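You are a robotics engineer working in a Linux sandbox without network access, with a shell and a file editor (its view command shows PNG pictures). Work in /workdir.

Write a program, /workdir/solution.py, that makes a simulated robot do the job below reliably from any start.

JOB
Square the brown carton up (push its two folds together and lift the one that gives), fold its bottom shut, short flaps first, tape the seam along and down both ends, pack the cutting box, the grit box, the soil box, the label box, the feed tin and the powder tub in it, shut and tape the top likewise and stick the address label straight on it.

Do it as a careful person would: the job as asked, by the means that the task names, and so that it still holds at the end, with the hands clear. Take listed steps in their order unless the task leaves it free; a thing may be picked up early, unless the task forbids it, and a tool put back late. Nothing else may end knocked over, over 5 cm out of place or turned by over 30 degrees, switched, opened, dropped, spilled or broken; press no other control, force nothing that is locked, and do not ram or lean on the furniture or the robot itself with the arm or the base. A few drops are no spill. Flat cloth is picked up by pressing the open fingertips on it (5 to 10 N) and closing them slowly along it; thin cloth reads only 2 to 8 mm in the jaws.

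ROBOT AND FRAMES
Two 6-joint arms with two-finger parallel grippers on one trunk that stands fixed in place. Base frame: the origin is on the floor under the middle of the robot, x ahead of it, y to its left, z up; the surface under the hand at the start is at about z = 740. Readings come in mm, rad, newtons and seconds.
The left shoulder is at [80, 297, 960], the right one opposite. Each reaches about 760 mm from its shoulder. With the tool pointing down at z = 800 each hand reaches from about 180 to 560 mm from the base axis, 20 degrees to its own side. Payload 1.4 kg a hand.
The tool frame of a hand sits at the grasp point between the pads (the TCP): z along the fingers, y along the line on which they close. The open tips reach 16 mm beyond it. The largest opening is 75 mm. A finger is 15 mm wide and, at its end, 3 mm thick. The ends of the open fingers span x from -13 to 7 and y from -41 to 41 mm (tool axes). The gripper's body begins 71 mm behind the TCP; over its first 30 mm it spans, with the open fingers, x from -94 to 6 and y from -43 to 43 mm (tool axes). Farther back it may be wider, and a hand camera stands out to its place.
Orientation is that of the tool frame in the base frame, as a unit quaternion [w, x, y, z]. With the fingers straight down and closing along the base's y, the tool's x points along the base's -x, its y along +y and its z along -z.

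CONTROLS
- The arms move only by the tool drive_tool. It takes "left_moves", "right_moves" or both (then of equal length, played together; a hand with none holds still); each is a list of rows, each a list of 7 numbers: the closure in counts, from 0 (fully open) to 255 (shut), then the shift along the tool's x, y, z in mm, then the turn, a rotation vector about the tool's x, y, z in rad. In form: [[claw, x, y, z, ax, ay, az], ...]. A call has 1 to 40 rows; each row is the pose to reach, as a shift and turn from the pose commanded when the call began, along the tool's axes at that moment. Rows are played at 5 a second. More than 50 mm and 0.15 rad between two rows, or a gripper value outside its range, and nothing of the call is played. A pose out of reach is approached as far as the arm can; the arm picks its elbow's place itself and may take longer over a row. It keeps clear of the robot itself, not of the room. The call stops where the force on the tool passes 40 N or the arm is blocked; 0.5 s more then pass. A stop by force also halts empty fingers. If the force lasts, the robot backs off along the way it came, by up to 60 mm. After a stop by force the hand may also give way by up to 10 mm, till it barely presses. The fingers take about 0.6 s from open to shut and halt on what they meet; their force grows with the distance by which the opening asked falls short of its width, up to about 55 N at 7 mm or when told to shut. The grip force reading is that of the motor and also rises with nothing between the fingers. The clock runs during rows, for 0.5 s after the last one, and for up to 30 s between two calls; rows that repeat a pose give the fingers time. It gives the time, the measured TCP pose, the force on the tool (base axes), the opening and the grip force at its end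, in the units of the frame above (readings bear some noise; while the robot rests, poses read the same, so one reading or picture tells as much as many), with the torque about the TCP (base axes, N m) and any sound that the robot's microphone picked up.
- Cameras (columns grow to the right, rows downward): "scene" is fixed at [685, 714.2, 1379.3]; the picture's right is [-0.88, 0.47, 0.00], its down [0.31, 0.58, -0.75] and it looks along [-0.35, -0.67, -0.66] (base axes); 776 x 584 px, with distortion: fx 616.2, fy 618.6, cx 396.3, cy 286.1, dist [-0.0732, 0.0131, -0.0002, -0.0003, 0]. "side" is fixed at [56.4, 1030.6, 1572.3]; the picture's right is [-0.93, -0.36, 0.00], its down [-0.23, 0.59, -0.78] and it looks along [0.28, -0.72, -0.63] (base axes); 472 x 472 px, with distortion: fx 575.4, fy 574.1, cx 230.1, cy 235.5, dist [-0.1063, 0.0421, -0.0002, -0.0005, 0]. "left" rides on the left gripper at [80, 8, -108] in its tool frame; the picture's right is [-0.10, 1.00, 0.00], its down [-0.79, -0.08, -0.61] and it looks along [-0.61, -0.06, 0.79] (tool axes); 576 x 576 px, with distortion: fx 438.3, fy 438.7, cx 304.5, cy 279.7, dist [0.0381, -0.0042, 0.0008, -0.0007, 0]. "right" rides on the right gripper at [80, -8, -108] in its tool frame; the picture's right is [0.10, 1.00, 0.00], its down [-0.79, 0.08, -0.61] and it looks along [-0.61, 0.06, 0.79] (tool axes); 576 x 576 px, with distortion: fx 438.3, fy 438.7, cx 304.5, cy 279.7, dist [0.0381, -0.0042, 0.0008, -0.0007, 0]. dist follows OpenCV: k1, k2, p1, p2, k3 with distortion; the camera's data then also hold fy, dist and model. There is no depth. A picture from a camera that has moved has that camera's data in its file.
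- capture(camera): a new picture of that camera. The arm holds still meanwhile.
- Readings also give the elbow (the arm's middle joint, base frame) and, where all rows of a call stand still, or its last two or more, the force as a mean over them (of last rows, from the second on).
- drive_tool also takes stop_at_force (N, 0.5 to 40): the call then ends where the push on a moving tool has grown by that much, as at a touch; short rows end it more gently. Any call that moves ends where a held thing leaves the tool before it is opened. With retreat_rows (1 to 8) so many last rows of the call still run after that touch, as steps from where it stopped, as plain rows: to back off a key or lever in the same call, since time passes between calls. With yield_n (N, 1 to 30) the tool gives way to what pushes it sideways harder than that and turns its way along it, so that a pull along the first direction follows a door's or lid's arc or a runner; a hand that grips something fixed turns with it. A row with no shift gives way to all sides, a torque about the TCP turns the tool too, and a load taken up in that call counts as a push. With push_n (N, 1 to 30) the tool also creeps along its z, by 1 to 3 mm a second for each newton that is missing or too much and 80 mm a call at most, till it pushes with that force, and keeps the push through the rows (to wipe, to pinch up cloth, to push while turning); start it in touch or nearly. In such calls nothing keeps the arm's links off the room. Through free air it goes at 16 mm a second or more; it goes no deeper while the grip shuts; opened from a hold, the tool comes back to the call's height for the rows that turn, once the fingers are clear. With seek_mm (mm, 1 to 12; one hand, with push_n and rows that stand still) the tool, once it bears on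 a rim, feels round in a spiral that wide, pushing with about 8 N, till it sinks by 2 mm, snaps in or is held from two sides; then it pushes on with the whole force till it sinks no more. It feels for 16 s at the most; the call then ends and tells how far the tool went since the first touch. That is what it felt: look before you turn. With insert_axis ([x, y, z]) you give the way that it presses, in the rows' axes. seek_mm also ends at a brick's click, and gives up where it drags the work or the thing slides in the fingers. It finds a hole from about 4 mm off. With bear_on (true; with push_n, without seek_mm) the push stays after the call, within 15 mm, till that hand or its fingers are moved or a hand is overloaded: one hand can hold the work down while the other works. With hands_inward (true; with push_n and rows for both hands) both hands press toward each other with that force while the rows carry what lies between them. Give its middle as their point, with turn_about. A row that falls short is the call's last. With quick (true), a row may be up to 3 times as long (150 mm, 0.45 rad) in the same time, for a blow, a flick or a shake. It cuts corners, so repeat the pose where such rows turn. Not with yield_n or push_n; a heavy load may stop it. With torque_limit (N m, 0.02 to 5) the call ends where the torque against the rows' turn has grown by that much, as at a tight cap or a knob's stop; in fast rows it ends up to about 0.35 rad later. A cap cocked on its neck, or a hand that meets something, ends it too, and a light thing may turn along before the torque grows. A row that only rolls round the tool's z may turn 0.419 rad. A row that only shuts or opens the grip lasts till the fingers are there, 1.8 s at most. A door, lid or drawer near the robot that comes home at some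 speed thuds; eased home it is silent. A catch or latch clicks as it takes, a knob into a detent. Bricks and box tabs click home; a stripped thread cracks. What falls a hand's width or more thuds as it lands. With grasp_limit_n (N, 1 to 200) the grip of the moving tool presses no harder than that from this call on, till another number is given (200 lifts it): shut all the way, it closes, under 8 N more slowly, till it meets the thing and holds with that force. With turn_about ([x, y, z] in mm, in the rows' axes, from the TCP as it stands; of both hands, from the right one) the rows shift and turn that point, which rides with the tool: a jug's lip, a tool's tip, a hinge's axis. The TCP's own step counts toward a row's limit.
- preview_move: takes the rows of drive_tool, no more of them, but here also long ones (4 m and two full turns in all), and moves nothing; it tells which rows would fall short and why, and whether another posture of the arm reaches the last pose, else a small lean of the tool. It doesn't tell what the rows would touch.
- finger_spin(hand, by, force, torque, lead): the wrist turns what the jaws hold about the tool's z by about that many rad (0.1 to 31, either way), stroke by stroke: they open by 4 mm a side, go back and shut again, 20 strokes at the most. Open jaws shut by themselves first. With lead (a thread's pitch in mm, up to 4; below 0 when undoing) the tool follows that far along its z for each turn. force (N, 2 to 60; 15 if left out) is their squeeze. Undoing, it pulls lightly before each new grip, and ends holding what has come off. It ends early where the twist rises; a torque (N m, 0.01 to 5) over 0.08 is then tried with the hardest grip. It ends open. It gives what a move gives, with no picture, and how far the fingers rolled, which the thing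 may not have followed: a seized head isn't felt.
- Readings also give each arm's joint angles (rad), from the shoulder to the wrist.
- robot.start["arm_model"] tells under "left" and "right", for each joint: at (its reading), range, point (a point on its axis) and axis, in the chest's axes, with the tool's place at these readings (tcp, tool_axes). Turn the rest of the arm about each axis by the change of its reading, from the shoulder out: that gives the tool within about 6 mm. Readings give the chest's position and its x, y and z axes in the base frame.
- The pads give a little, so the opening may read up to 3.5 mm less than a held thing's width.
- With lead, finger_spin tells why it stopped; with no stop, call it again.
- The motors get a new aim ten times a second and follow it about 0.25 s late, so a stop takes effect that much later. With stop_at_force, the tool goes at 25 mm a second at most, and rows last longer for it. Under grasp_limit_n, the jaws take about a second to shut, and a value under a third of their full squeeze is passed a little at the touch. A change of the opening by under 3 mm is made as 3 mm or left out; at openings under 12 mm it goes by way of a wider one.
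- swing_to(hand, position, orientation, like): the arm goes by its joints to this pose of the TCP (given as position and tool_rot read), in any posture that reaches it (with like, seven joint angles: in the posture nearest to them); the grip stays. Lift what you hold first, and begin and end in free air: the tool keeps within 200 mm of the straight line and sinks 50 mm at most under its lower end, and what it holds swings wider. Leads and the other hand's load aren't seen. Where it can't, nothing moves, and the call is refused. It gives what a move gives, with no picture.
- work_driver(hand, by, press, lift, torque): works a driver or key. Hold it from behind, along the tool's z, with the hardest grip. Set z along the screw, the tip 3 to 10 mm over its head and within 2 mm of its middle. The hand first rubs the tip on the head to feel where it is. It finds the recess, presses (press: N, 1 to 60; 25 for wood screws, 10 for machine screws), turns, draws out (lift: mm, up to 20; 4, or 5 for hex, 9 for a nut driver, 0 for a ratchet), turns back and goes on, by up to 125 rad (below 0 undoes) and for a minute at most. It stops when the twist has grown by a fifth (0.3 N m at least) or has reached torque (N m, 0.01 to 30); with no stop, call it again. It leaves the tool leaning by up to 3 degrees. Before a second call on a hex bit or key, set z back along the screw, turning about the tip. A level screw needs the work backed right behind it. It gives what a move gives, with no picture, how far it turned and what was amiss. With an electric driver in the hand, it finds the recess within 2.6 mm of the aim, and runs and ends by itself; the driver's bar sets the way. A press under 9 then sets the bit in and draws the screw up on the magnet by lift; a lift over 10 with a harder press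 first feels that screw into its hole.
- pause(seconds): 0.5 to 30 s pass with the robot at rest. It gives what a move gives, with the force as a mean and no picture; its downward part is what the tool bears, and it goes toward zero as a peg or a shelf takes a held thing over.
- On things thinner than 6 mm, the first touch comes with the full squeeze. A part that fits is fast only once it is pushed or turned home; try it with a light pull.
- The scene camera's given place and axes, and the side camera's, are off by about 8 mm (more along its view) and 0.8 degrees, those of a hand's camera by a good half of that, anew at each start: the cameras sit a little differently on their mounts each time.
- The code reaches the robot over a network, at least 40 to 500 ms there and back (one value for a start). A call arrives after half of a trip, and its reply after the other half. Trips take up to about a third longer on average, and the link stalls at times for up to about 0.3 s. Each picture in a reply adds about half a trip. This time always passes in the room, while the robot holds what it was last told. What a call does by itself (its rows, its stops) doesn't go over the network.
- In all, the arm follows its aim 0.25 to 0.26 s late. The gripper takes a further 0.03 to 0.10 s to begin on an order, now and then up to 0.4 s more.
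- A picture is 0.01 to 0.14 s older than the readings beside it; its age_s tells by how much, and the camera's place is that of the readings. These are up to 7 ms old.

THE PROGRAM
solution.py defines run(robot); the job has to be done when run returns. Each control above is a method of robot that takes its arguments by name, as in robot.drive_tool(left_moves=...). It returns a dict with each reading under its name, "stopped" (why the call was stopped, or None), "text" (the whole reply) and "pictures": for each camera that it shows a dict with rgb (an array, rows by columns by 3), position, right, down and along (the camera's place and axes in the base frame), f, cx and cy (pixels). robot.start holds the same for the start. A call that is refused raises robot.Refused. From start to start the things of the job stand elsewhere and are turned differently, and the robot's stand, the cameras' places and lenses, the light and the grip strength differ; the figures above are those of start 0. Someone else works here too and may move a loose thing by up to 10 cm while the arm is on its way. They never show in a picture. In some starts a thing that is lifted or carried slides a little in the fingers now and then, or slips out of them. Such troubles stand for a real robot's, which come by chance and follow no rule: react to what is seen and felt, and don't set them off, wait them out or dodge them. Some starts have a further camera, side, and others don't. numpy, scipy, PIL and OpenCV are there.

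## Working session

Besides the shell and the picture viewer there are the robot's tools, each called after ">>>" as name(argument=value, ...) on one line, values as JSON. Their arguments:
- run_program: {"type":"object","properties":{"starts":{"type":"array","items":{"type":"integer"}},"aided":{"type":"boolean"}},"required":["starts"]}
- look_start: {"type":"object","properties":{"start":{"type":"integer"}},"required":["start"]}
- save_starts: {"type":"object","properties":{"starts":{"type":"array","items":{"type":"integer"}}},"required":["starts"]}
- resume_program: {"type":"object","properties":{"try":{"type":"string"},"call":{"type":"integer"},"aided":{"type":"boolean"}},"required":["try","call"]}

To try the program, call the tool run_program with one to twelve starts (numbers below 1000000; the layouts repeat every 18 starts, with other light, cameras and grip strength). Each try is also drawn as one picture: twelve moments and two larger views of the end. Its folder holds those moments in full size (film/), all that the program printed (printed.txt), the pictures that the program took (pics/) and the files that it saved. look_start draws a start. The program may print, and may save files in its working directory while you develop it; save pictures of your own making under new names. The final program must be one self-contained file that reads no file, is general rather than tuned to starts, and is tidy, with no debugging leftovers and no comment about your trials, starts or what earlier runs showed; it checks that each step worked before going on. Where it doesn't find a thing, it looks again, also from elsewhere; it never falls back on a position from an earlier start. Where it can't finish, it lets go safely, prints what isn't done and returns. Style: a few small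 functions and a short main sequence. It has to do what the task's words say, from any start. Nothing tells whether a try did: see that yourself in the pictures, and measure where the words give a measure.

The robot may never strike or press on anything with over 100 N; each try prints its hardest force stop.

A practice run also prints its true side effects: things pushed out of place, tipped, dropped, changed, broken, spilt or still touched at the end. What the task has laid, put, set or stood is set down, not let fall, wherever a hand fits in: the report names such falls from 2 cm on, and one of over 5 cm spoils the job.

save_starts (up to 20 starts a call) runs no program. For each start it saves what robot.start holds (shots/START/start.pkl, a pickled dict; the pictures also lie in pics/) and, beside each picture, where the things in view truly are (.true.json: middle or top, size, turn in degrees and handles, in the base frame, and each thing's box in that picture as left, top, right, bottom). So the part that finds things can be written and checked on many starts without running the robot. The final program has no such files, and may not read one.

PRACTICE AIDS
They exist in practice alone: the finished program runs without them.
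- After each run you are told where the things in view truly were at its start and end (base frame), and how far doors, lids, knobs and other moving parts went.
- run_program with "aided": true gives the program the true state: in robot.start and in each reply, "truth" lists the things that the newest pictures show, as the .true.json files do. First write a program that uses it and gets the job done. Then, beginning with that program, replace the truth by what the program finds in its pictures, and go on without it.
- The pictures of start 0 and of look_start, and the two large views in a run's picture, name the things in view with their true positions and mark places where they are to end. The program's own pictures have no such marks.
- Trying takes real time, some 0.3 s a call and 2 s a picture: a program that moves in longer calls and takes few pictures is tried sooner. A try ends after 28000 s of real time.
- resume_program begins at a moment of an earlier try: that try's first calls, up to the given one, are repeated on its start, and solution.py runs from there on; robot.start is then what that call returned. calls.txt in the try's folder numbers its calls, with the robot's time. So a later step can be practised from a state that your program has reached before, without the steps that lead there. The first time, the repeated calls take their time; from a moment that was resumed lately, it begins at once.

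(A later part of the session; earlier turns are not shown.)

```bash
cd /workdir; cat src/c_model.py src/h_shut.py src/i_tape.py
```

```text
# ---------------------------------------------------------------- the carton's build

LENGTH, WIDTH, HEIGHT, FLAP, CARD = 240., 170., 101., 86., 3.5


class Carton:
    """x runs along the long walls, z along the tube. The flaps are counted +x, +y, -x, -y, first at the +z end."""

    def __init__(self, T, corner=90., flaps=(0,) * 8):
        self.T, self.corner, self.flaps = T, corner, A(flaps, float)

    def but(self, **changes):
        return Carton(**{**vars(self), **changes})

    def folded(self, angles):
        flaps = self.flaps.copy()
        flaps[list(angles)] = list(angles.values())
        return self.but(flaps=flaps)

    def wall(self, k):
        """A wall's frame: at its middle, x outward, z along the tube."""
        across = A([cos(self.corner), sin(self.corner), 0])
        middle, out = (WIDTH / 2 * across, Y) if k % 2 else (LENGTH / 2 * X, np.cross(across, Z))
        sign = 1 if k % 4 < 2 else -1
        return self.T @ pose(sign * (middle + CARD / 2 * out), axes(Z, sign * out))

    def flap(self, k, bend=None):
        """A flap's frame: at the middle of its crease, x outward, z toward its free edge."""
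        end = pose(R=turn(X, 180. * (k > 3))) @ pose((0, 0, HEIGHT / 2 - (0 if k % 2 else 4)))
        return self.wall(k) @ end @ pose(R=turn(Y, -(self.flaps[k] if bend is None else bend)))

    def panels(self):
        spans = (WIDTH, LENGTH) * 4
        walls = [box(self.wall(k), (CARD, spans[k], HEIGHT - (0 if k % 2 else 8))) for k in range(4)]
        return walls + [box(self.flap(k) @ pose(FLAP / 2 * Z), (CARD, spans[k] - 6, FLAP)) for k in range(8)]



# ---------------------------------------------------------------- folding an end shut

SHANK = A([(x, side * np.interp(d, (0, 16, 36, 51), (3, 6, 9, 15)), 16 - d) for d in range(0, 52, 4) for side in (-1, 1)
           for x in (6, np.interp(d, (0, 16, 36, 51), (-8, -17, -30, -48)))]) - TIP


def flap_stages(carton, ks, k, plan, room, turns=ORIENTATIONS):
    """Stages for a fingertip on flap k while the flaps ks follow a plan of (bend, distance from the crease, force, offset)."""
    stages = []
    for bend, radius, force, offset in plan:
        now = carton.folded({j: bend for j in ks})
        F = now.flap(k)
        place = apply(F, (CARD / 2, offset * np.sign(F[1, 1]), radius))
        out, _, up = np.moveaxis(ori(F).T @ turns @ SHANK.T, 1, 0)
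        sunk = np.where(up < FLAP - radius + 4, -out, 0).max(1)
        liking = (np.maximum(0, sunk - 5) / 2) ** 2 + (angle(turns[:, :, 2], -F[:3, 0] - 1.2 * Z) / 50) ** 2
        stages.append((place, -force * F[:3, 0], room + now.panels(), liking))
    return stages


def close_in(rig, paths, stages):
    """Brings shut fingertips to the start of their paths, last from outside and above."""
    for arm, path in paths.items():
        arm.width, arm.point = 0, TIP
        rig.travel(arm, moved(path[0], 15 * Z - 18 * unit(stages[arm][1][1])), stages[arm][0][2])
    rig.move({arm: path[0] for arm, path in paths.items()}, speed=60)
    rig.settle(*paths, within=2.5, tries=2)


def press_along(rig, paths, stages):
    """Takes the fingertips through their stages, pressing harder where one falls behind."""
    extra = dict.fromkeys(paths, 0)
    for i in range(1, len(stages[rig.left])):
        forces = {arm: stages[arm][i][1] + extra[arm] * unit(stages[arm][i][1]) for arm in paths}
        rig.move(at_stage(paths, i), forces, speed=60); brief(rig, 'press')  # DEV
        for arm in paths:
            lag = (apply(arm.aim, TIP) - apply(arm.T, TIP)) @ unit(forces[arm]) - 5
            extra[arm] = np.clip(extra[arm] + .2 * lag, 0, 9)


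def forces_of(stages):
    return A([s[1] for s in stages])


def seam_of(carton):
    """The level direction of the seam, toward the left."""
    return unit(carton.T[:3, 0] * (1, 1, 0)) * np.sign(carton.T[1, 0])


def upper_flaps(carton):
    """The numbers of the upper end's flaps: the short ones left and right, the long ones near and far."""
    end = 0 if carton.T[2, 2] > 0 else 4
    return ([end + k for k in ((0, 2) if carton.T[1, 0] > 0 else (2, 0))],
            [end + k for k in ((3, 1) if carton.T[0, 1] > 0 else (1, 3))])


def fold_short_flaps(rig, carton, room, bend):
    """Both hands press the short flaps in past flat and hold them there until the creases have set."""
    ks = upper_flaps(carton)[0]
    plan = [(carton.flaps[ks].min() - 12, 72, 0, 0), (20, 72, 2, 0), (45, 70, 4, 0), (70, 66, 5, 0), (95, 62, 5, 0)]
    plan = plan[:1] + [p for p in plan[1:] if p[0] > plan[0][0] + 15] + [((95 + bend) / 2, 58, 4, 0), (bend, 54, 3.5, 0)]
    stages = {arm: flap_stages(carton, ks, k, plan, room) for arm, k in zip(rig.arms, ks)}
    paths = {}
    for arm in rig.arms * 2:
        paths[arm] = fingertip_path(rig, arm, stages[arm], partner=paths.get(rig.other(arm)))
        print('  short', np.round(rig.worst, 1), dirs(paths[arm][[0, -1]]))  # DEV
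    close_in(rig, paths, stages); snap(rig, 'scene'); brief(rig, 'at flaps')  # DEV
    rig.move(paths, {arm: forces_of(stages[arm]) for arm in rig.arms}, speed=60)
    rig.wait(10); brief(rig, 'short held'); true_carton(rig, 'short held')  # DEV
    back = [i for i, p in enumerate(plan[:-1]) if p[0] > 50][::-1]
    rig.move({arm: paths[arm][back] for arm in rig.arms}, {arm: 0 * Z for arm in rig.arms}, speed=80)
    rig.move({arm: moved(arm.aim, 70 * Z) for arm in rig.arms})
    return carton.folded({k: bend - 50 for k in ks})


def long_flap_paths(rig, carton, room, ks):
    """Stages and paths of the left hand on flap ks[0], with its jaws level and across the seam, and of the right on ks[1]."""
    left, right = rig.arms
    plan = [(*p, 50) for p in ((-16, 72, 0), (0, 72, 2), (20, 72, 5), (45, 71, 6), (68, 68, 6), (90, 64, 7))]
    turns = level_jaws(times(turn(Z, A([45, 60, 75, 90, 105, 120, 135])), seam_of(carton)), np.arange(-50, 51, 10))
    stages = {left: flap_stages(carton, ks, ks[0], plan, room, turns), right: flap_stages(carton, ks, ks[1], plan, room)}
    paths = {left: None}
    for _ in range(2):
        paths[right] = fingertip_path(rig, right, stages[right], partner=paths[left])
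        worst = rig.worst
        paths[left] = fingertip_path(rig, left, stages[left], 3, paths[right], turns)
    print('  long', ks, round(worst, 1), dirs(paths[right][[0, -1]]), round(rig.worst, 1), dirs(paths[left][[0, -1]]))  # DEV
    return worst + rig.worst, stages, paths


def fold_long_flaps(rig, carton, room):
    """Both hands fold the long flaps; then the left spreads its fingers over the seam and holds them alone."""
    left, right = rig.arms
    ks = upper_flaps(carton)[1]
    _, stages, paths = min((long_flap_paths(rig, carton, room, order) for order in (ks, ks[::-1])), key=lambda o: o[0])
    close_in(rig, paths, stages); snap(rig, 'scene'); brief(rig, 'at flaps')  # DEV
    press_along(rig, paths, stages); true_carton(rig, 'long')  # DEV
    seam = seam_of(carton)
    across = np.cross(seam, Z) * np.sign((pos(left.aim) - pos(right.aim)) @ np.cross(seam, Z))
    rig.move({left: left.aim, right: [right.aim] + [moved(right.aim, -70 * seam)] * 2},
             {left: -10 * Z, right: [-5 * Z, -5 * Z - 3 * seam, -10 * Z]}, speed=60); brief(rig, 'aside'); true_carton(rig, 'aside')  # DEV
    closing = left.aim[:3, 1] * np.sign(left.aim[:3, 1] @ across)
    width = 48 / (closing @ across)
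    over = moved(left.aim, -width / 2 * closing)
    rig.move({left: [left.aim, over, over]}, {left: [-4 * Z, -4 * Z - 3 * across, -13 * Z]}, speed=40, widths={left: [0, width, width]}); brief(rig, 'over'); true_carton(rig, 'over')  # DEV
    rig.move({right: [right.aim, moved(right.aim, 30 * Z - 40 * right.aim[:3, 2])]}, {right: 0 * Z})
    return carton.folded({k: 90 for pair in upper_flaps(carton) for k in pair})


# ---------------------------------------------------------------- the tape gun
# Its frame lies in the roller: x from the handle toward the roller, y toward the roll and the blade, z along the roller.

ROLLER, GUN_WEIGHT = 12., 4.7
GUN_MIDDLE, GUN_BALANCE = A([-141.5, 50.5, 0]), A([-115., 48, 0])
GUN_BALLS = A([(0, 0, z, 13) for z in (-17, 17)] + [(-102 + 28 * cos(a), 58 + 28 * sin(a), 0, 33) for a in range(0, 360, 60)]
              + [(-35, 12, 0, 28), (-230, 33, 0, 18), (-255, 33, 0, 18), (-282, 33, 0, 18)])
TAPING_GRIP = pose((-187, 33, -2), turn(Y, -10) @ axes(-Z, X))
SHIFTING_GRIP = pose((-205, 33, -2), axes(-Z, -X))


def gun_box(gun):
    return box(gun @ pose(GUN_MIDDLE), (307, 125, 58))


def take_gun(rig, gun, grip, room):
    arm, at = rig.right, gun @ grip
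    arm.width, arm.point = 60, np.zeros(3)
    rig.travel(arm, moved(at, -55 * at[:3, 2]), room + [gun_box(gun)])
    rig.settle(arm, within=2, tries=2)
    rig.move({arm: at}, speed=70)
    rig.settle(arm, within=1.5, tries=2)
    rig.grip(arm, 0); brief(rig, 'gun gripped', arm)  # DEV
    arm.load = list(np.c_[apply(inv(grip), GUN_BALLS[:, :3]), GUN_BALLS[:, 3]])
    arm.weight, arm.centre = GUN_WEIGHT, apply(inv(grip), GUN_BALANCE)
    rig.move({arm: moved(at, 25 * Z)}, speed=60); brief(rig, 'gun lifted', arm)  # DEV


def leave_gun(rig, gun, grip):
    arm, at = rig.right, gun @ grip
    arm.point = np.zeros(3)
    rig.move({arm: [moved(at, 25 * Z), moved(at, 3 * Z)]}, speed=90)
    arm.weight, arm.load = 0, []
    rig.move({arm: moved(at, -Z)}, speed=30, rest=2); brief(rig, 'gun down', arm)  # DEV
    rig.grip(arm, 60)
    rig.move({arm: moved(at, -60 * at[:3, 2])})


def handy_place(rig, gun, room):
    """A place near the gun's own where it lies so that the hand can take it for taping."""
    options = A([placed(apply(gun, GUN_MIDDLE) + (x, y, 0), turn(Z, a) @ ori(gun), GUN_MIDDLE)
                 for x in range(-120, 41, 20) for y in range(-60, 41, 20) for a in range(20, 91, 5)])
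    free = (clearance(apply(options[:, None], GUN_BALLS[:, :3]), room, table=False) - GUN_BALLS[:, 3]).min(1)
    cost = (np.maximum(0, 25 - free) / 6) ** 2 + norm(apply(options, GUN_MIDDLE) - apply(gun, GUN_MIDDLE)) / 40 + apart(ori(options), ori(gun)) / 50
    for grip in (TAPING_GRIP, SHIFTING_GRIP):
        cost += rig.strain(rig.right, options @ grip, room, width=60, partner=False, point=np.zeros(3))
    print('  handy', cost.min().round(1), apply(options[cost.argmin()], GUN_MIDDLE) - apply(gun, GUN_MIDDLE), heading(options[cost.argmin(), :3, 0]).round())  # DEV
    return options[cost.argmin()]


def shift_gun(rig, gun, place, room):
    take_gun(rig, gun, SHIFTING_GRIP, room)
    leave_gun(rig, place, SHIFTING_GRIP)
    return place


END, TOP, PRESS = LENGTH / 2 + CARD + ROLLER, HEIGHT / 2 + CARD / 2, 6.


def roller_path(carton, plan):
    """Hand poses and forces for a plan of (roller's place along the seam, its height over the top, gun's slope, press along, press down)."""
    way, (run, rise, slope, along, down) = seam_of(carton), A(plan, float).T[..., None]
    places = pos(carton.T) + run * way + (TOP + ROLLER + rise) * Z
    return pose(places, axes(np.cross(Z, way), -cos(slope) * way - sin(slope) * Z)) @ TAPING_GRIP, along * way - down * Z


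def tape_seam(rig, carton, room):
    """Rolls tape up the right end, along the seam and down the left end, while the left hand steadies the carton."""
    left, right = rig.arms
    way, boxes = seam_of(carton), room + carton.panels()
    far, top = np.cross(way, Z), pos(carton.T) + TOP * Z

    def roll(*plan):
        path, forces = roller_path(carton, plan)
        for p, T, f in zip(plan, path, forces):
            rig.move({right: T}, {right: f}, speed=45); print(p, heard(rig), end=''); gun_state(rig, true_carton(rig, None, ['side'], keep=False), way)  # DEV

    right.point = apply(inv(TAPING_GRIP), (0, 0, 0))
    slope = min((30, 36, 42, 48), key=lambda b: b / 10 + rig.strain(right, roller_path(carton, [(END, -57, b, 0, 0)])[0], room, partner=False)[0])
    rig.travel(right, roller_path(carton, [(-END - 20, -57, 84, 0, 0)])[0][0], boxes)
    rig.settle(right, within=2, tries=2)
    roll((-END - 2, -57, 84, 0, 0), (-END, -57, 84, PRESS, 0), (-END, -24, 84, PRESS, 0), (-END - 4, -24, 82, 0, 0),
         (-END - 3, 5, 80, 0, 0), (-END + 22, 4, 78, 0, 0), (-END + 22, 0, 78, 0, PRESS), (-40, 0, 65, 0, PRESS))
    snap(rig, 'left'); snap(rig, 'scene')  # DEV
    passing = roller_path(carton, [(-40, 0, 65, 0, 0), (0, 0, slope + 10, 0, 0), (60, 0, slope, 0, 0), (END, 4, slope, 0, 0), (END, -57, slope, 0, 0)])[0]
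    places = [top + 60 * way + 105 * far + 25 * Z] * 4 + [top + 20 * way + 20 * far + 15 * Z] + [top + 20 * way + 20 * far] * 2
    stages = [(p, -14 * Z * (i > 4), boxes, pointing(-Z, 35)) for i, p in enumerate(places)]
    path = fingertip_path(rig, left, stages, 10, passing[[0, 1, 2, 3, 3, 3, 4]]); print('  steady', slope, rig.worst, dirs(path))  # DEV
    rig.move({left: [left.aim, moved(left.aim, 20 * Z)]}, {left: 0 * Z})
    left.width = 0
    rig.travel(left, path[1], boxes); brief(rig, 'waiting')  # DEV
    roll((0, 0, slope + 10, 0, PRESS), (60, 0, slope, 0, PRESS), (END - 22, 0, slope, 0, PRESS))
    rig.move({left: path[[3, 4, 5, 5]]}, {left: [0 * Z, 0 * Z, 0 * Z, -16 * Z]}, speed=80); brief(rig, 'steady'); snap(rig, 'scene')  # DEV
    save(rig, 'edge', c=carton, room=room, slope=slope)  # DEV
    roll((END - 22, 4, slope, 0, 0), (END + 5, 5, slope, 0, 0), (END + 5, -26, slope, 0, 0), (END, -26, slope, -PRESS, 0),
         (END, -57, slope, -PRESS, 0), (END + 12, -57, slope, 0, 0)); snap(rig, 'scene')  # DEV
    rig.move({left: [left.aim, path[4], path[3]]}, {left: 0 * Z})
    rig.travel(left, links('left', np.radians([60, -35, 112, 70, 0, 0]))[-1], boxes)
    roll((END + 25, -40, 60, 0, 0), (END + 40, 70, 65, 0, 0))
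```

```bash
cd /workdir; cat dev/lib.py dev/aid.py dev/tape.py solution.py; cat dev/log_7030.txt | tail -40
```

```text
import glob,pickle,time,os
for f in sorted(glob.glob('/workdir/src/[a-y]_*.py')): exec(compile(open(f).read(),f,'exec'))
np.set_printoptions(precision=1,suppress=True,linewidth=170)
exec(compile(open('/workdir/dev/aid.py').read(),'aid.py','exec'))
# practice helpers
QUIET=False
Arm.weight,Arm.centre=0.,TIP
_call=Rig.call
def call(s,name,**k):
    s.n=getattr(s,'n',0)+1; r=_call(s,name,**k); s.last=r
    for t in r.get('truth',[]) if r.get('pictures') else []: s.__dict__.setdefault('truth',{})[t['name'].replace('brown carton ','')]=dict(t,n=s.n)
    if name=='drive_tool' and not getattr(s,'hush',False):
        extra=[l for l in r['text'].split('\n') if not l.startswith(('left_','right_','chest','clock','stops so far','left joints','right joints'))]
        if extra: print('  >',s.n,str(extra)[:130],[(a.felt.round().tolist(),np.degrees(joints(a.hand,a.read)[0]).round().tolist()) for a in s.arms if a.hand+' hand' in str(extra)])
    return r
Rig.call=call
def save(rig,name,**more):
    d={k:v for k,v in vars(rig).items() if k not in('robot','last','shots')}; pickle.dump((d,more),open(f'/workdir/dev/st_{name}.pkl','wb')); print('saved',name,'call',rig.n)
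def load(robot,name):
    d,more=pickle.load(open(f'/workdir/dev/st_{name}.pkl','rb')); rig=Rig.__new__(Rig); rig.__dict__.update(d); rig.robot=robot; rig.errors={n:rig.error[k] for n,k in SLOTS.items()}; [setattr(a,'error',rig.errors[a.hand]) for a in rig.arms]; rig.take(robot.start); return rig,Record(**more)
def begin(robot,key=None):
    if key: robot.start['pictures']={'scene':{'position':[0]},'side':0}
    rig=Rig(robot); rig.truth={t['name'].replace('brown carton ',''):dict(t,n=0) for t in robot.start.get('truth',[])}
    c=key or rig.truth['brown carton']['centre']; rig.error[:]=np.load(f'/workdir/dev/cal_{int(c[0])}_{int(c[1])}.npy'); rig.error[30:]=0
    rig.key=int(round(robot.start['pictures']['scene']['position'][0]*10))
    from_shots=pickle.load(open(f'/workdir/dev/tr_{int(c[0])}_{int(c[1])}.pkl','rb'))
    for k,v in from_shots.items(): rig.truth.setdefault(k,dict(v,n=0))
    for a in rig.arms: a.aim=a.T
    return rig
def truth_of(s):
    import json; t={}
    for f in glob.glob(f'/workdir/shots/{s}/pics/*.true.json'): t.update({x['name'].replace('brown carton ',''):x for x in json.load(open(f))['things']})
    return t
def snap(rig,c):
    p=rig.shoot(c); rig.__dict__.setdefault('shots',[]).append(p); return p
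def sheet(ps,cols=4,h=400,name='a',crop=None):
    ims=[]
    for p in ps:
        i=p.rgb[...,::-1]
        if crop and p.name in crop: x0,y0,x1,y1=crop[p.name]; i=i[y0:y1,x0:x1]
        ims.append(cv2.resize(np.ascontiguousarray(i),(i.shape[1]*h//i.shape[0],h),interpolation=cv2.INTER_AREA))
    rows=[np.hstack(ims[i:i+cols]) for i in range(0,len(ims),cols)]; w=max(r.shape[1] for r in rows)
    os.makedirs('/workdir/pics',exist_ok=True); cv2.imwrite(f'/workdir/pics/{name}.png',np.vstack([np.pad(r,((0,0),(0,w-r.shape[1]),(0,0))) for r in rows]))
def brief(rig,tag='',*arms):
    if QUIET: return
    print(f'{tag} [{rig.n} {rig.clock:.0f}s]',' | '.join(f"{a.hand[0]} {apply(a.T,a.point).round()} e{(apply(a.T,a.point)-apply(a.aim,a.point)).round()} r{apart(ori(a.T),ori(a.aim)):.0f} F{a.felt.round()} w{a.opening:.0f}" for a in arms or rig.arms))
def truth_carton(t,like=None):
    """z toward the bottom end, x along A->D"""
    th=[v['now'] if k!='back wall' else 180-v['now'] for k,v in t.items() if k.endswith('wall')]
    th=np.mean(th) if th else like.corner if like else 2
    c=Carton(pose(),th); P=[];Q=[]
    for k,n in enumerate(('right','back','left','front')):
        key=n+' wall' if n!='front' else 'brown carton'
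        if key in t: P.append(pos(c.wall(k))); Q.append(t[key]['centre'])
        for j,e in ((k,'bottom'),(k+4,'top')):
            if f'{n} {e} flap' in t:
                v=t[f'{n} {e} flap']; c.flaps[j]=v['now']; P+=[pos(c.flap(j)),apply(c.flap(j),43*Z)]; Q+=[v['pivot'],v['centre']]
    P,Q=A(P),A(Q); R=Rotation.align_vectors(Q-Q.mean(0),P-P.mean(0))[0].as_matrix(); c.T=pose(Q.mean(0)-R@P.mean(0),R); return c
def true_carton(rig,tag=None,cams=None,keep=True):
    n=rig.n; cams=rig.fixed if cams is None else cams
    for c in cams: snap(rig,c)
    if not keep: del rig.shots[-len(cams):]
    t={k:v for k,v in rig.truth.items() if v['n']>n or not cams}; c=truth_carton(t)
    for j in range(8):
        k=('right','back','left','front')[j%4]+(' bottom flap',' top flap')[j//4]
        if k not in t and k in rig.truth: c.flaps[j]=rig.truth[k]['now']
    if tag is not None: print(f'{tag} [{rig.n} {rig.clock:.0f}s] at',pos(c.T).round(),'x',(100*c.T[:3,0]).round(),'z',(100*c.T[:3,2]).round(),f'corner {c.corner:.0f}',c.flaps.round())
    return c
def true_boxes(rig,skip=()):
    out=[]
    for k,t in rig.truth.items():
        if k in skip or 'size' not in t or 'centre' not in t or k=='brown carton': continue
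        R=turn(Z,float(t['yaw']))
        if k=='label feeder': continue
        if k=='address label': out.append(box(pose(A(t['centre'])-38*Z+R@[0,20,0],R),(106,156,76)))
        elif k=='leaflet': out.append(box(pose(t['centre'],R@turn(X,-28.)),(420,6,300)))
        else: out.append(box(pose(t['centre'],R),t['size']))
    return out

def begin_survey(robot):
    rig=Rig(robot); rig.truth={t['name'].replace('brown carton ',''):dict(t,n=0) for t in robot.start.get('truth',[])}
    rig.key=int(round(robot.start['pictures']['scene']['position'][0]*10)); shots=survey(rig); c=rig.truth['brown carton']['centre']
    rig.layout=[i for i in range(18) if norm(A(truth_of(i).get('brown carton',{'centre':0})['centre'])-c)<2]; print('key',rig.key,'layout',rig.layout)
    pickle.dump((shots,rig.truth,rig.error),open(f'/workdir/dev/sv_{rig.key}.pkl','wb')); calibrate(rig,shots)
    np.save(f'/workdir/dev/cal_{int(c[0])}_{int(c[1])}.npy',rig.error); pickle.dump(rig.truth,open(f'/workdir/dev/tr_{int(c[0])}_{int(c[1])}.pkl','wb'))
    for a in rig.arms: a.aim=a.T
    return rig
def dirs(p): return [(int(heading(T[:3,2])),int(angle(T[:3,2],-Z)),int(heading(T[:3,0]))) for T in p]
def dummy(name):
    d,more=pickle.load(open(f'/workdir/dev/st_{name}.pkl','rb')); rig=Rig.__new__(Rig); rig.__dict__.update(d); rig.errors={n:rig.error[k] for n,k in SLOTS.items()}; [setattr(a,'error',rig.errors[a.hand]) for a in rig.arms]; return rig,Record(**more)

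def true_gun(rig):
    t=rig.truth['green tape gun']; R=turn(Z,float(t['yaw'])); return pose(A(t['centre'])+R@[141.5,-50.5,0],R)

def true_flat(rig):
    t=rig.truth['brown carton']; across=turn(Z,float(t['yaw']))@X
    return lying(A(t['centre'])*[1,1,0]+(TABLE+CARD)*Z-120*across,across,2.)
def gun_state(rig,t,way):
    r=rig.right; G=r.T@inv(TAPING_GRIP); g=rig.truth['green tape gun']; d=A(g['handles'][0])-g['centre']; e=apply(G,(-230,33,0))-apply(G,GUN_MIDDLE)
    ac=np.cross(way,Z); p=pos(G)-pos(t.T); slope=np.degrees(np.arctan2(-G[2,0],-G[:3,0]@way))
    print(f'    roller s{p@way:.0f} lat{p@ac:.0f} z{p[2]:.0f} slope {slope:.0f} (true {slope+np.degrees(np.arctan2(d[2],d@way)-np.arctan2(e[2],e@way)):.0f}) off',(g['centre']-apply(G,GUN_MIDDLE)).round(),'carton',pos(t.T).round(),t.flaps[[1,3]].round())

def heard(rig): return ' '.join(x[7:] for x in rig.last.get('text','').split('\n') if x.startswith('heard'))+(' STOP '+str(rig.last['stopped']) if rig.last.get('stopped') else '')
"""Records every call; on a resumed try, replays the recorded calls so that the program gets back to that moment."""
import pickle,glob,os,time,cv2,numpy as np
def pack(r):
    if not isinstance(r,dict) or not r.get('pictures'): return r
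    return {**r,'pictures':{k:{**p,'rgb':cv2.imencode('.png',p['rgb'],[cv2.IMWRITE_PNG_COMPRESSION,1])[1]} for k,p in r['pictures'].items()}}
def unpack(r):
    if not isinstance(r,dict) or not r.get('pictures'): return r
    return {**r,'pictures':{k:{**p,'rgb':cv2.imdecode(p['rgb'],1)} for k,p in r['pictures'].items()}}
def read(path):
    out=[]
    with open(path,'rb') as f:
        while True:
            try: out.append(pickle.load(f))
            except Exception: return out
def mark(r): return repr([r.get(k) for k in('clock','left_position','right_position')]) if isinstance(r,dict) else ''
def same(a,b):
    if a.keys()!=b.keys(): return False
    for k in a:
        if k.endswith('moves'):
            if np.shape(a[k])!=np.shape(b[k]) or np.abs(np.array(a[k])-b[k]).max()>.5: return False
    return True
class End(BaseException): pass
class Taped:
    def __init__(s,robot,replay=True,old=None,name=None):
        s.robot=robot; s.Refused=getattr(robot,'Refused',KeyError); s.old=old or []; s.i=0; s.live=not old
        if robot is not None and robot.start.get('clock',0)>0 and replay:
            m=mark(robot.start)
            for f in sorted(glob.glob('/workdir/dev/tapes/*.idx'),key=os.path.getmtime)[::-1]:
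                L=open(f).read().split('\n')
                if m in L: s.old=read(f[:-4]+'.pkl')[:L.index(m)+1]; s.live=False; break
            else: raise RuntimeError('no tape')
        s.start=unpack(s.old[0][2]) if s.old else robot.start
        if robot is not None:
            s.name=time.strftime('%H%M%S')+f"_{int(round(s.start['pictures']['scene']['position'][0]*10)) if 'scene' in s.start.get('pictures',{}) else 0}"
            s.f=open(f'/workdir/dev/tapes/{s.name}.pkl','wb'); s.g=open(f'/workdir/dev/tapes/{s.name}.idx','w'); print('tape',s.name,'replays',max(0,len(s.old)-1))
            for e in s.old or [('start',{},pack(robot.start))]: s.put(e)
    def put(s,e): pickle.dump(e,s.f); s.f.flush(); s.g.write(mark(e[2])+'\n'); s.g.flush()
    def __getattr__(s,name):
        def call(**k):
            s.i+=1
            if s.i<len(s.old):
                n,a,r=s.old[s.i]
                if n!=name: raise RuntimeError(f'replay differs at {s.i}: {n} was, {name} now')
                if not same(a,k): print('!! replay differs at',s.i,flush=True)
                if isinstance(r,str): raise s.Refused(r)
                s.live=s.i==len(s.old)-1; return unpack(r)
            if s.robot is None: raise End
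            try: r=getattr(s.robot,name)(**k)
            except s.Refused as e: s.put((name,k,str(e))); raise
            s.put((name,k,pack(r))); return r
        return call
import sys; sys.path.insert(0,'/workdir/dev')
def run(robot):
    import contextlib, traceback, os, tape
    with open(f'/workdir/dev/log_{os.getpid()}.txt','a',buffering=1) as f, contextlib.redirect_stdout(f):
        try:
            import exp
            taped=tape.Taped(robot,getattr(exp,'REPLAY',True))
            class Out:
                def write(s,t):
                    if taped.live or '!!' in t: f.write(t)
                def flush(s): pass
            with contextlib.redirect_stdout(Out()): exp.run(taped)
        except Exception: traceback.print_exc(file=f)
  long [1, 3] 0.3 [(40, 29, -43), (40, 29, -43)] 2.0 [(-103, 40, -103), (-103, 30, -103)]
at flaps [105 166s] l [459.  56. 994.] e[-1. -1. -2.] r1 F[5. 1. 0.] w0 | r [273. -54. 995.] e[-0. -1. -0.] r0 F[-1.  0.  1.] w0
press [106 167s] l [442.  45. 997.] e[-2. -2. -1.] r1 F[9. 0. 0.] w0 | r [291. -40. 998.] e[ 1.  2. -1.] r1 F[-4. -3. -4.] w0
press [107 169s] l [423.  34. 993.] e[ 1.  1. -2.] r1 F[10.  2.  3.] w0 | r [308. -28. 994.] e[-3.  1. -1.] r1 F[-7. -4.  1.] w0
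press [108 170s] l [401.  20. 977.] e[ 1. -0. -1.] r0 F[8. 1. 5.] w0 | r [330. -15. 976.] e[-3.  2. -2.] r1 F[-7. -3.  4.] w0
press [109 171s] l [388.  12. 952.] e[-0. -1. -2.] r0 F[ 4. -0.  6.] w0 | r [342.  -7. 952.] e[-3.  2. -2.] r1 F[1. 1. 7.] w0
press [110 172s] l [389.  11. 933.] e[ 2. -1.  4.] r1 F[-3.  2.  7.] w0 | r [347.  -4. 934.] e[1. 5. 5.] r1 F[-1.  0. 13.] w0
long [112 172s] at [393. -40. 876.] x [ 53. -85.   0.] z [ -0.   0. 100.] corner 88 [98. 90. 92. 90.  0.  0.  0. -2.]
aside [113 175s] l [388.  10. 932.] e[ 1. -2.  4.] r1 F[ 0.  1. 12.] w0 | r [379. -54. 932.] e[-3. 14.  3.] r3 F[-1.  4. 11.] w0
aside [115 175s] at [395. -45. 876.] x [ 53. -85.   0.] z [  0.   0. 100.] corner 91 [98. 91. 96. 91.  0.  0.  0. -2.]
over [116 180s] l [362.  12. 935.] e[ 8. -8.  7.] r3 F[ 3. -2. 13.] w68 | r [377. -55. 932.] e[-6. 13.  3.] r4 F[-2.  3. 11.] w0
over [118 180s] at [393. -46. 876.] x [ 53. -85.   0.] z [ -0.   0. 100.] corner 91 [98. 86. 95. 91.  0.  0.  0.  0.]
held [121 183s] at [393. -46. 876.] x [ 53. -85.   0.] z [ -0.  -0. 100.] corner 91 [98. 86. 95. 91.  0.  0.  0.  0.]
gun gripped [126 197s] r [ 370. -488.  766.] e[-0.  0. -1.] r0 F[ 0.  1. -0.] w22
gun lifted [127 198s] r [ 372. -488.  793.] e[2. 1. 1.] r1 F[ 0.  1. -5.] w22
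saved ready call 127
(-137.5, -57, 84, 0, 0)     roller s-137 lat1 z8 slope 84 (true 83) off [-9. -1. -1.] carton [392. -46. 876.] [86. 91.]
(-135.5, -57, 84, 6.0, 0) rip    roller s-136 lat2 z7 slope 84 (true 83) off [-9. -1. -0.] carton [391. -46. 877.] [87. 91.]
(-135.5, -24, 84, 6.0, 0) rip    roller s-136 lat4 z36 slope 85 (true 84) off [-10.  -0.  -0.] carton [387. -44. 880.] [90. 91.]
(-139.5, -24, 82, 0, 0)     roller s-145 lat3 z43 slope 82 (true 81) off [-10.  -1.   0.] carton [390. -45. 878.] [87. 91.]
(-138.5, 5, 80, 0, 0)     roller s-142 lat3 z73 slope 80 (true 79) off [-10.  -0.   0.] carton [391. -45. 878.] [87. 91.]
(-113.5, 4, 78, 0, 0)     roller s-115 lat5 z74 slope 78 (true 77) off [-10.  -0.  -1.] carton [391. -46. 877.] [87. 91.]
(-113.5, 0, 78, 0, 6.0) rip    roller s-115 lat-2 z65 slope 78 (true 77) off [-10.  -1.  -1.] carton [392. -46. 876.] [90. 91.]
(-40, 0, 65, 0, 6.0) rip    roller s-47 lat1 z67 slope 64 (true 64) off [-10.  -0.  -3.] carton [391. -46. 876.] [90. 91.]
  steady 30 36.79636836196932 [(-69, 48, 122), (-69, 48, 122), (-69, 48, 122), (-61, 60, 124), (-69, 48, 122), (-69, 48, 122), (-82, 56, 118)]
waiting [150 227s] l [448.  60. 951.] e[-1. -1. -2.] r0 F[2. 0. 1.] w0 | r [417. -85. 943.] e[ 4. -5.  3.] r1 F[ 0. -2.  0.] w22
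(0, 0, 40, 0, 6.0) rip    roller s-6 lat-5 z67 slope 39 (true 39) off [-8.  0. -6.] carton [392. -46. 877.] [90. 91.]
(60, 0, 30, 0, 6.0) rip    roller s51 lat-4 z68 slope 29 (true 28) off [-8. -0. -7.] carton [392. -46. 877.] [90. 91.]
(113.5, 0, 30, 0, 6.0) rip    roller s106 lat-3 z69 slope 29 (true 28) off [-8.  0. -7.] carton [392. -46. 877.] [90. 91.]
steady [157 237s] l [398. -16. 931.] e[-1.  3.  3.] r1 F[ 1.  0. 18.] w0 | r [332.  42. 945.] e[ 0. -8.  5.] r1 F[ 0. -5.  1.] w22
saved edge call 158
(113.5, 4, 30, 0, 0)     roller s103 lat-6 z68 slope 27 (true 27) off [-9.  0. -7.] carton [392. -46. 877.] [90. 91.]
(140.5, 5, 30, 0, 0)     roller s100 lat-7 z69 slope 27 (true 26) off [-9. -0. -7.] carton [392. -46. 876.] [90. 90.]
(140.5, -26, 30, 0, 0)     roller s98 lat-8 z69 slope 26 (true 25) off [-9.  0. -8.] carton [392. -46. 876.] [90. 90.]
(135.5, -26, 30, -6.0, 0)     roller s96 lat-10 z68 slope 25 (true 24) off [-8.  0. -7.] carton [392. -46. 876.] [90. 90.]
(135.5, -57, 30, -6.0, 0)     roller s73 lat-29 z65 slope 15 (true 14) off [-9. -2. -6.] carton [392. -46. 876.] [90. 90.]
(147.5, -57, 30, 0, 0)     roller s99 lat-19 z68 slope 17 (true 16) off [-8. -0. -8.] carton [392. -46. 876.] [90. 90.]
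(160.5, -40, 60, 0, 0)     roller s99 lat-16 z68 slope 25 (true 23) off [-9. -0. -7.] carton [392. -46. 876.] [90. 90.]
(175.5, 70, 65, 0, 0)     roller s100 lat-17 z68 slope 25 (true 24) off [-9.  0. -7.] carton [392. -46. 876.] [90. 90.]
end [186 260s] at [392. -46. 876.] x [ 54. -84.   0.] z [ -0.   0. 100.] corner 90 [98. 90. 94. 90.  0.  0.  0.  0.]
```

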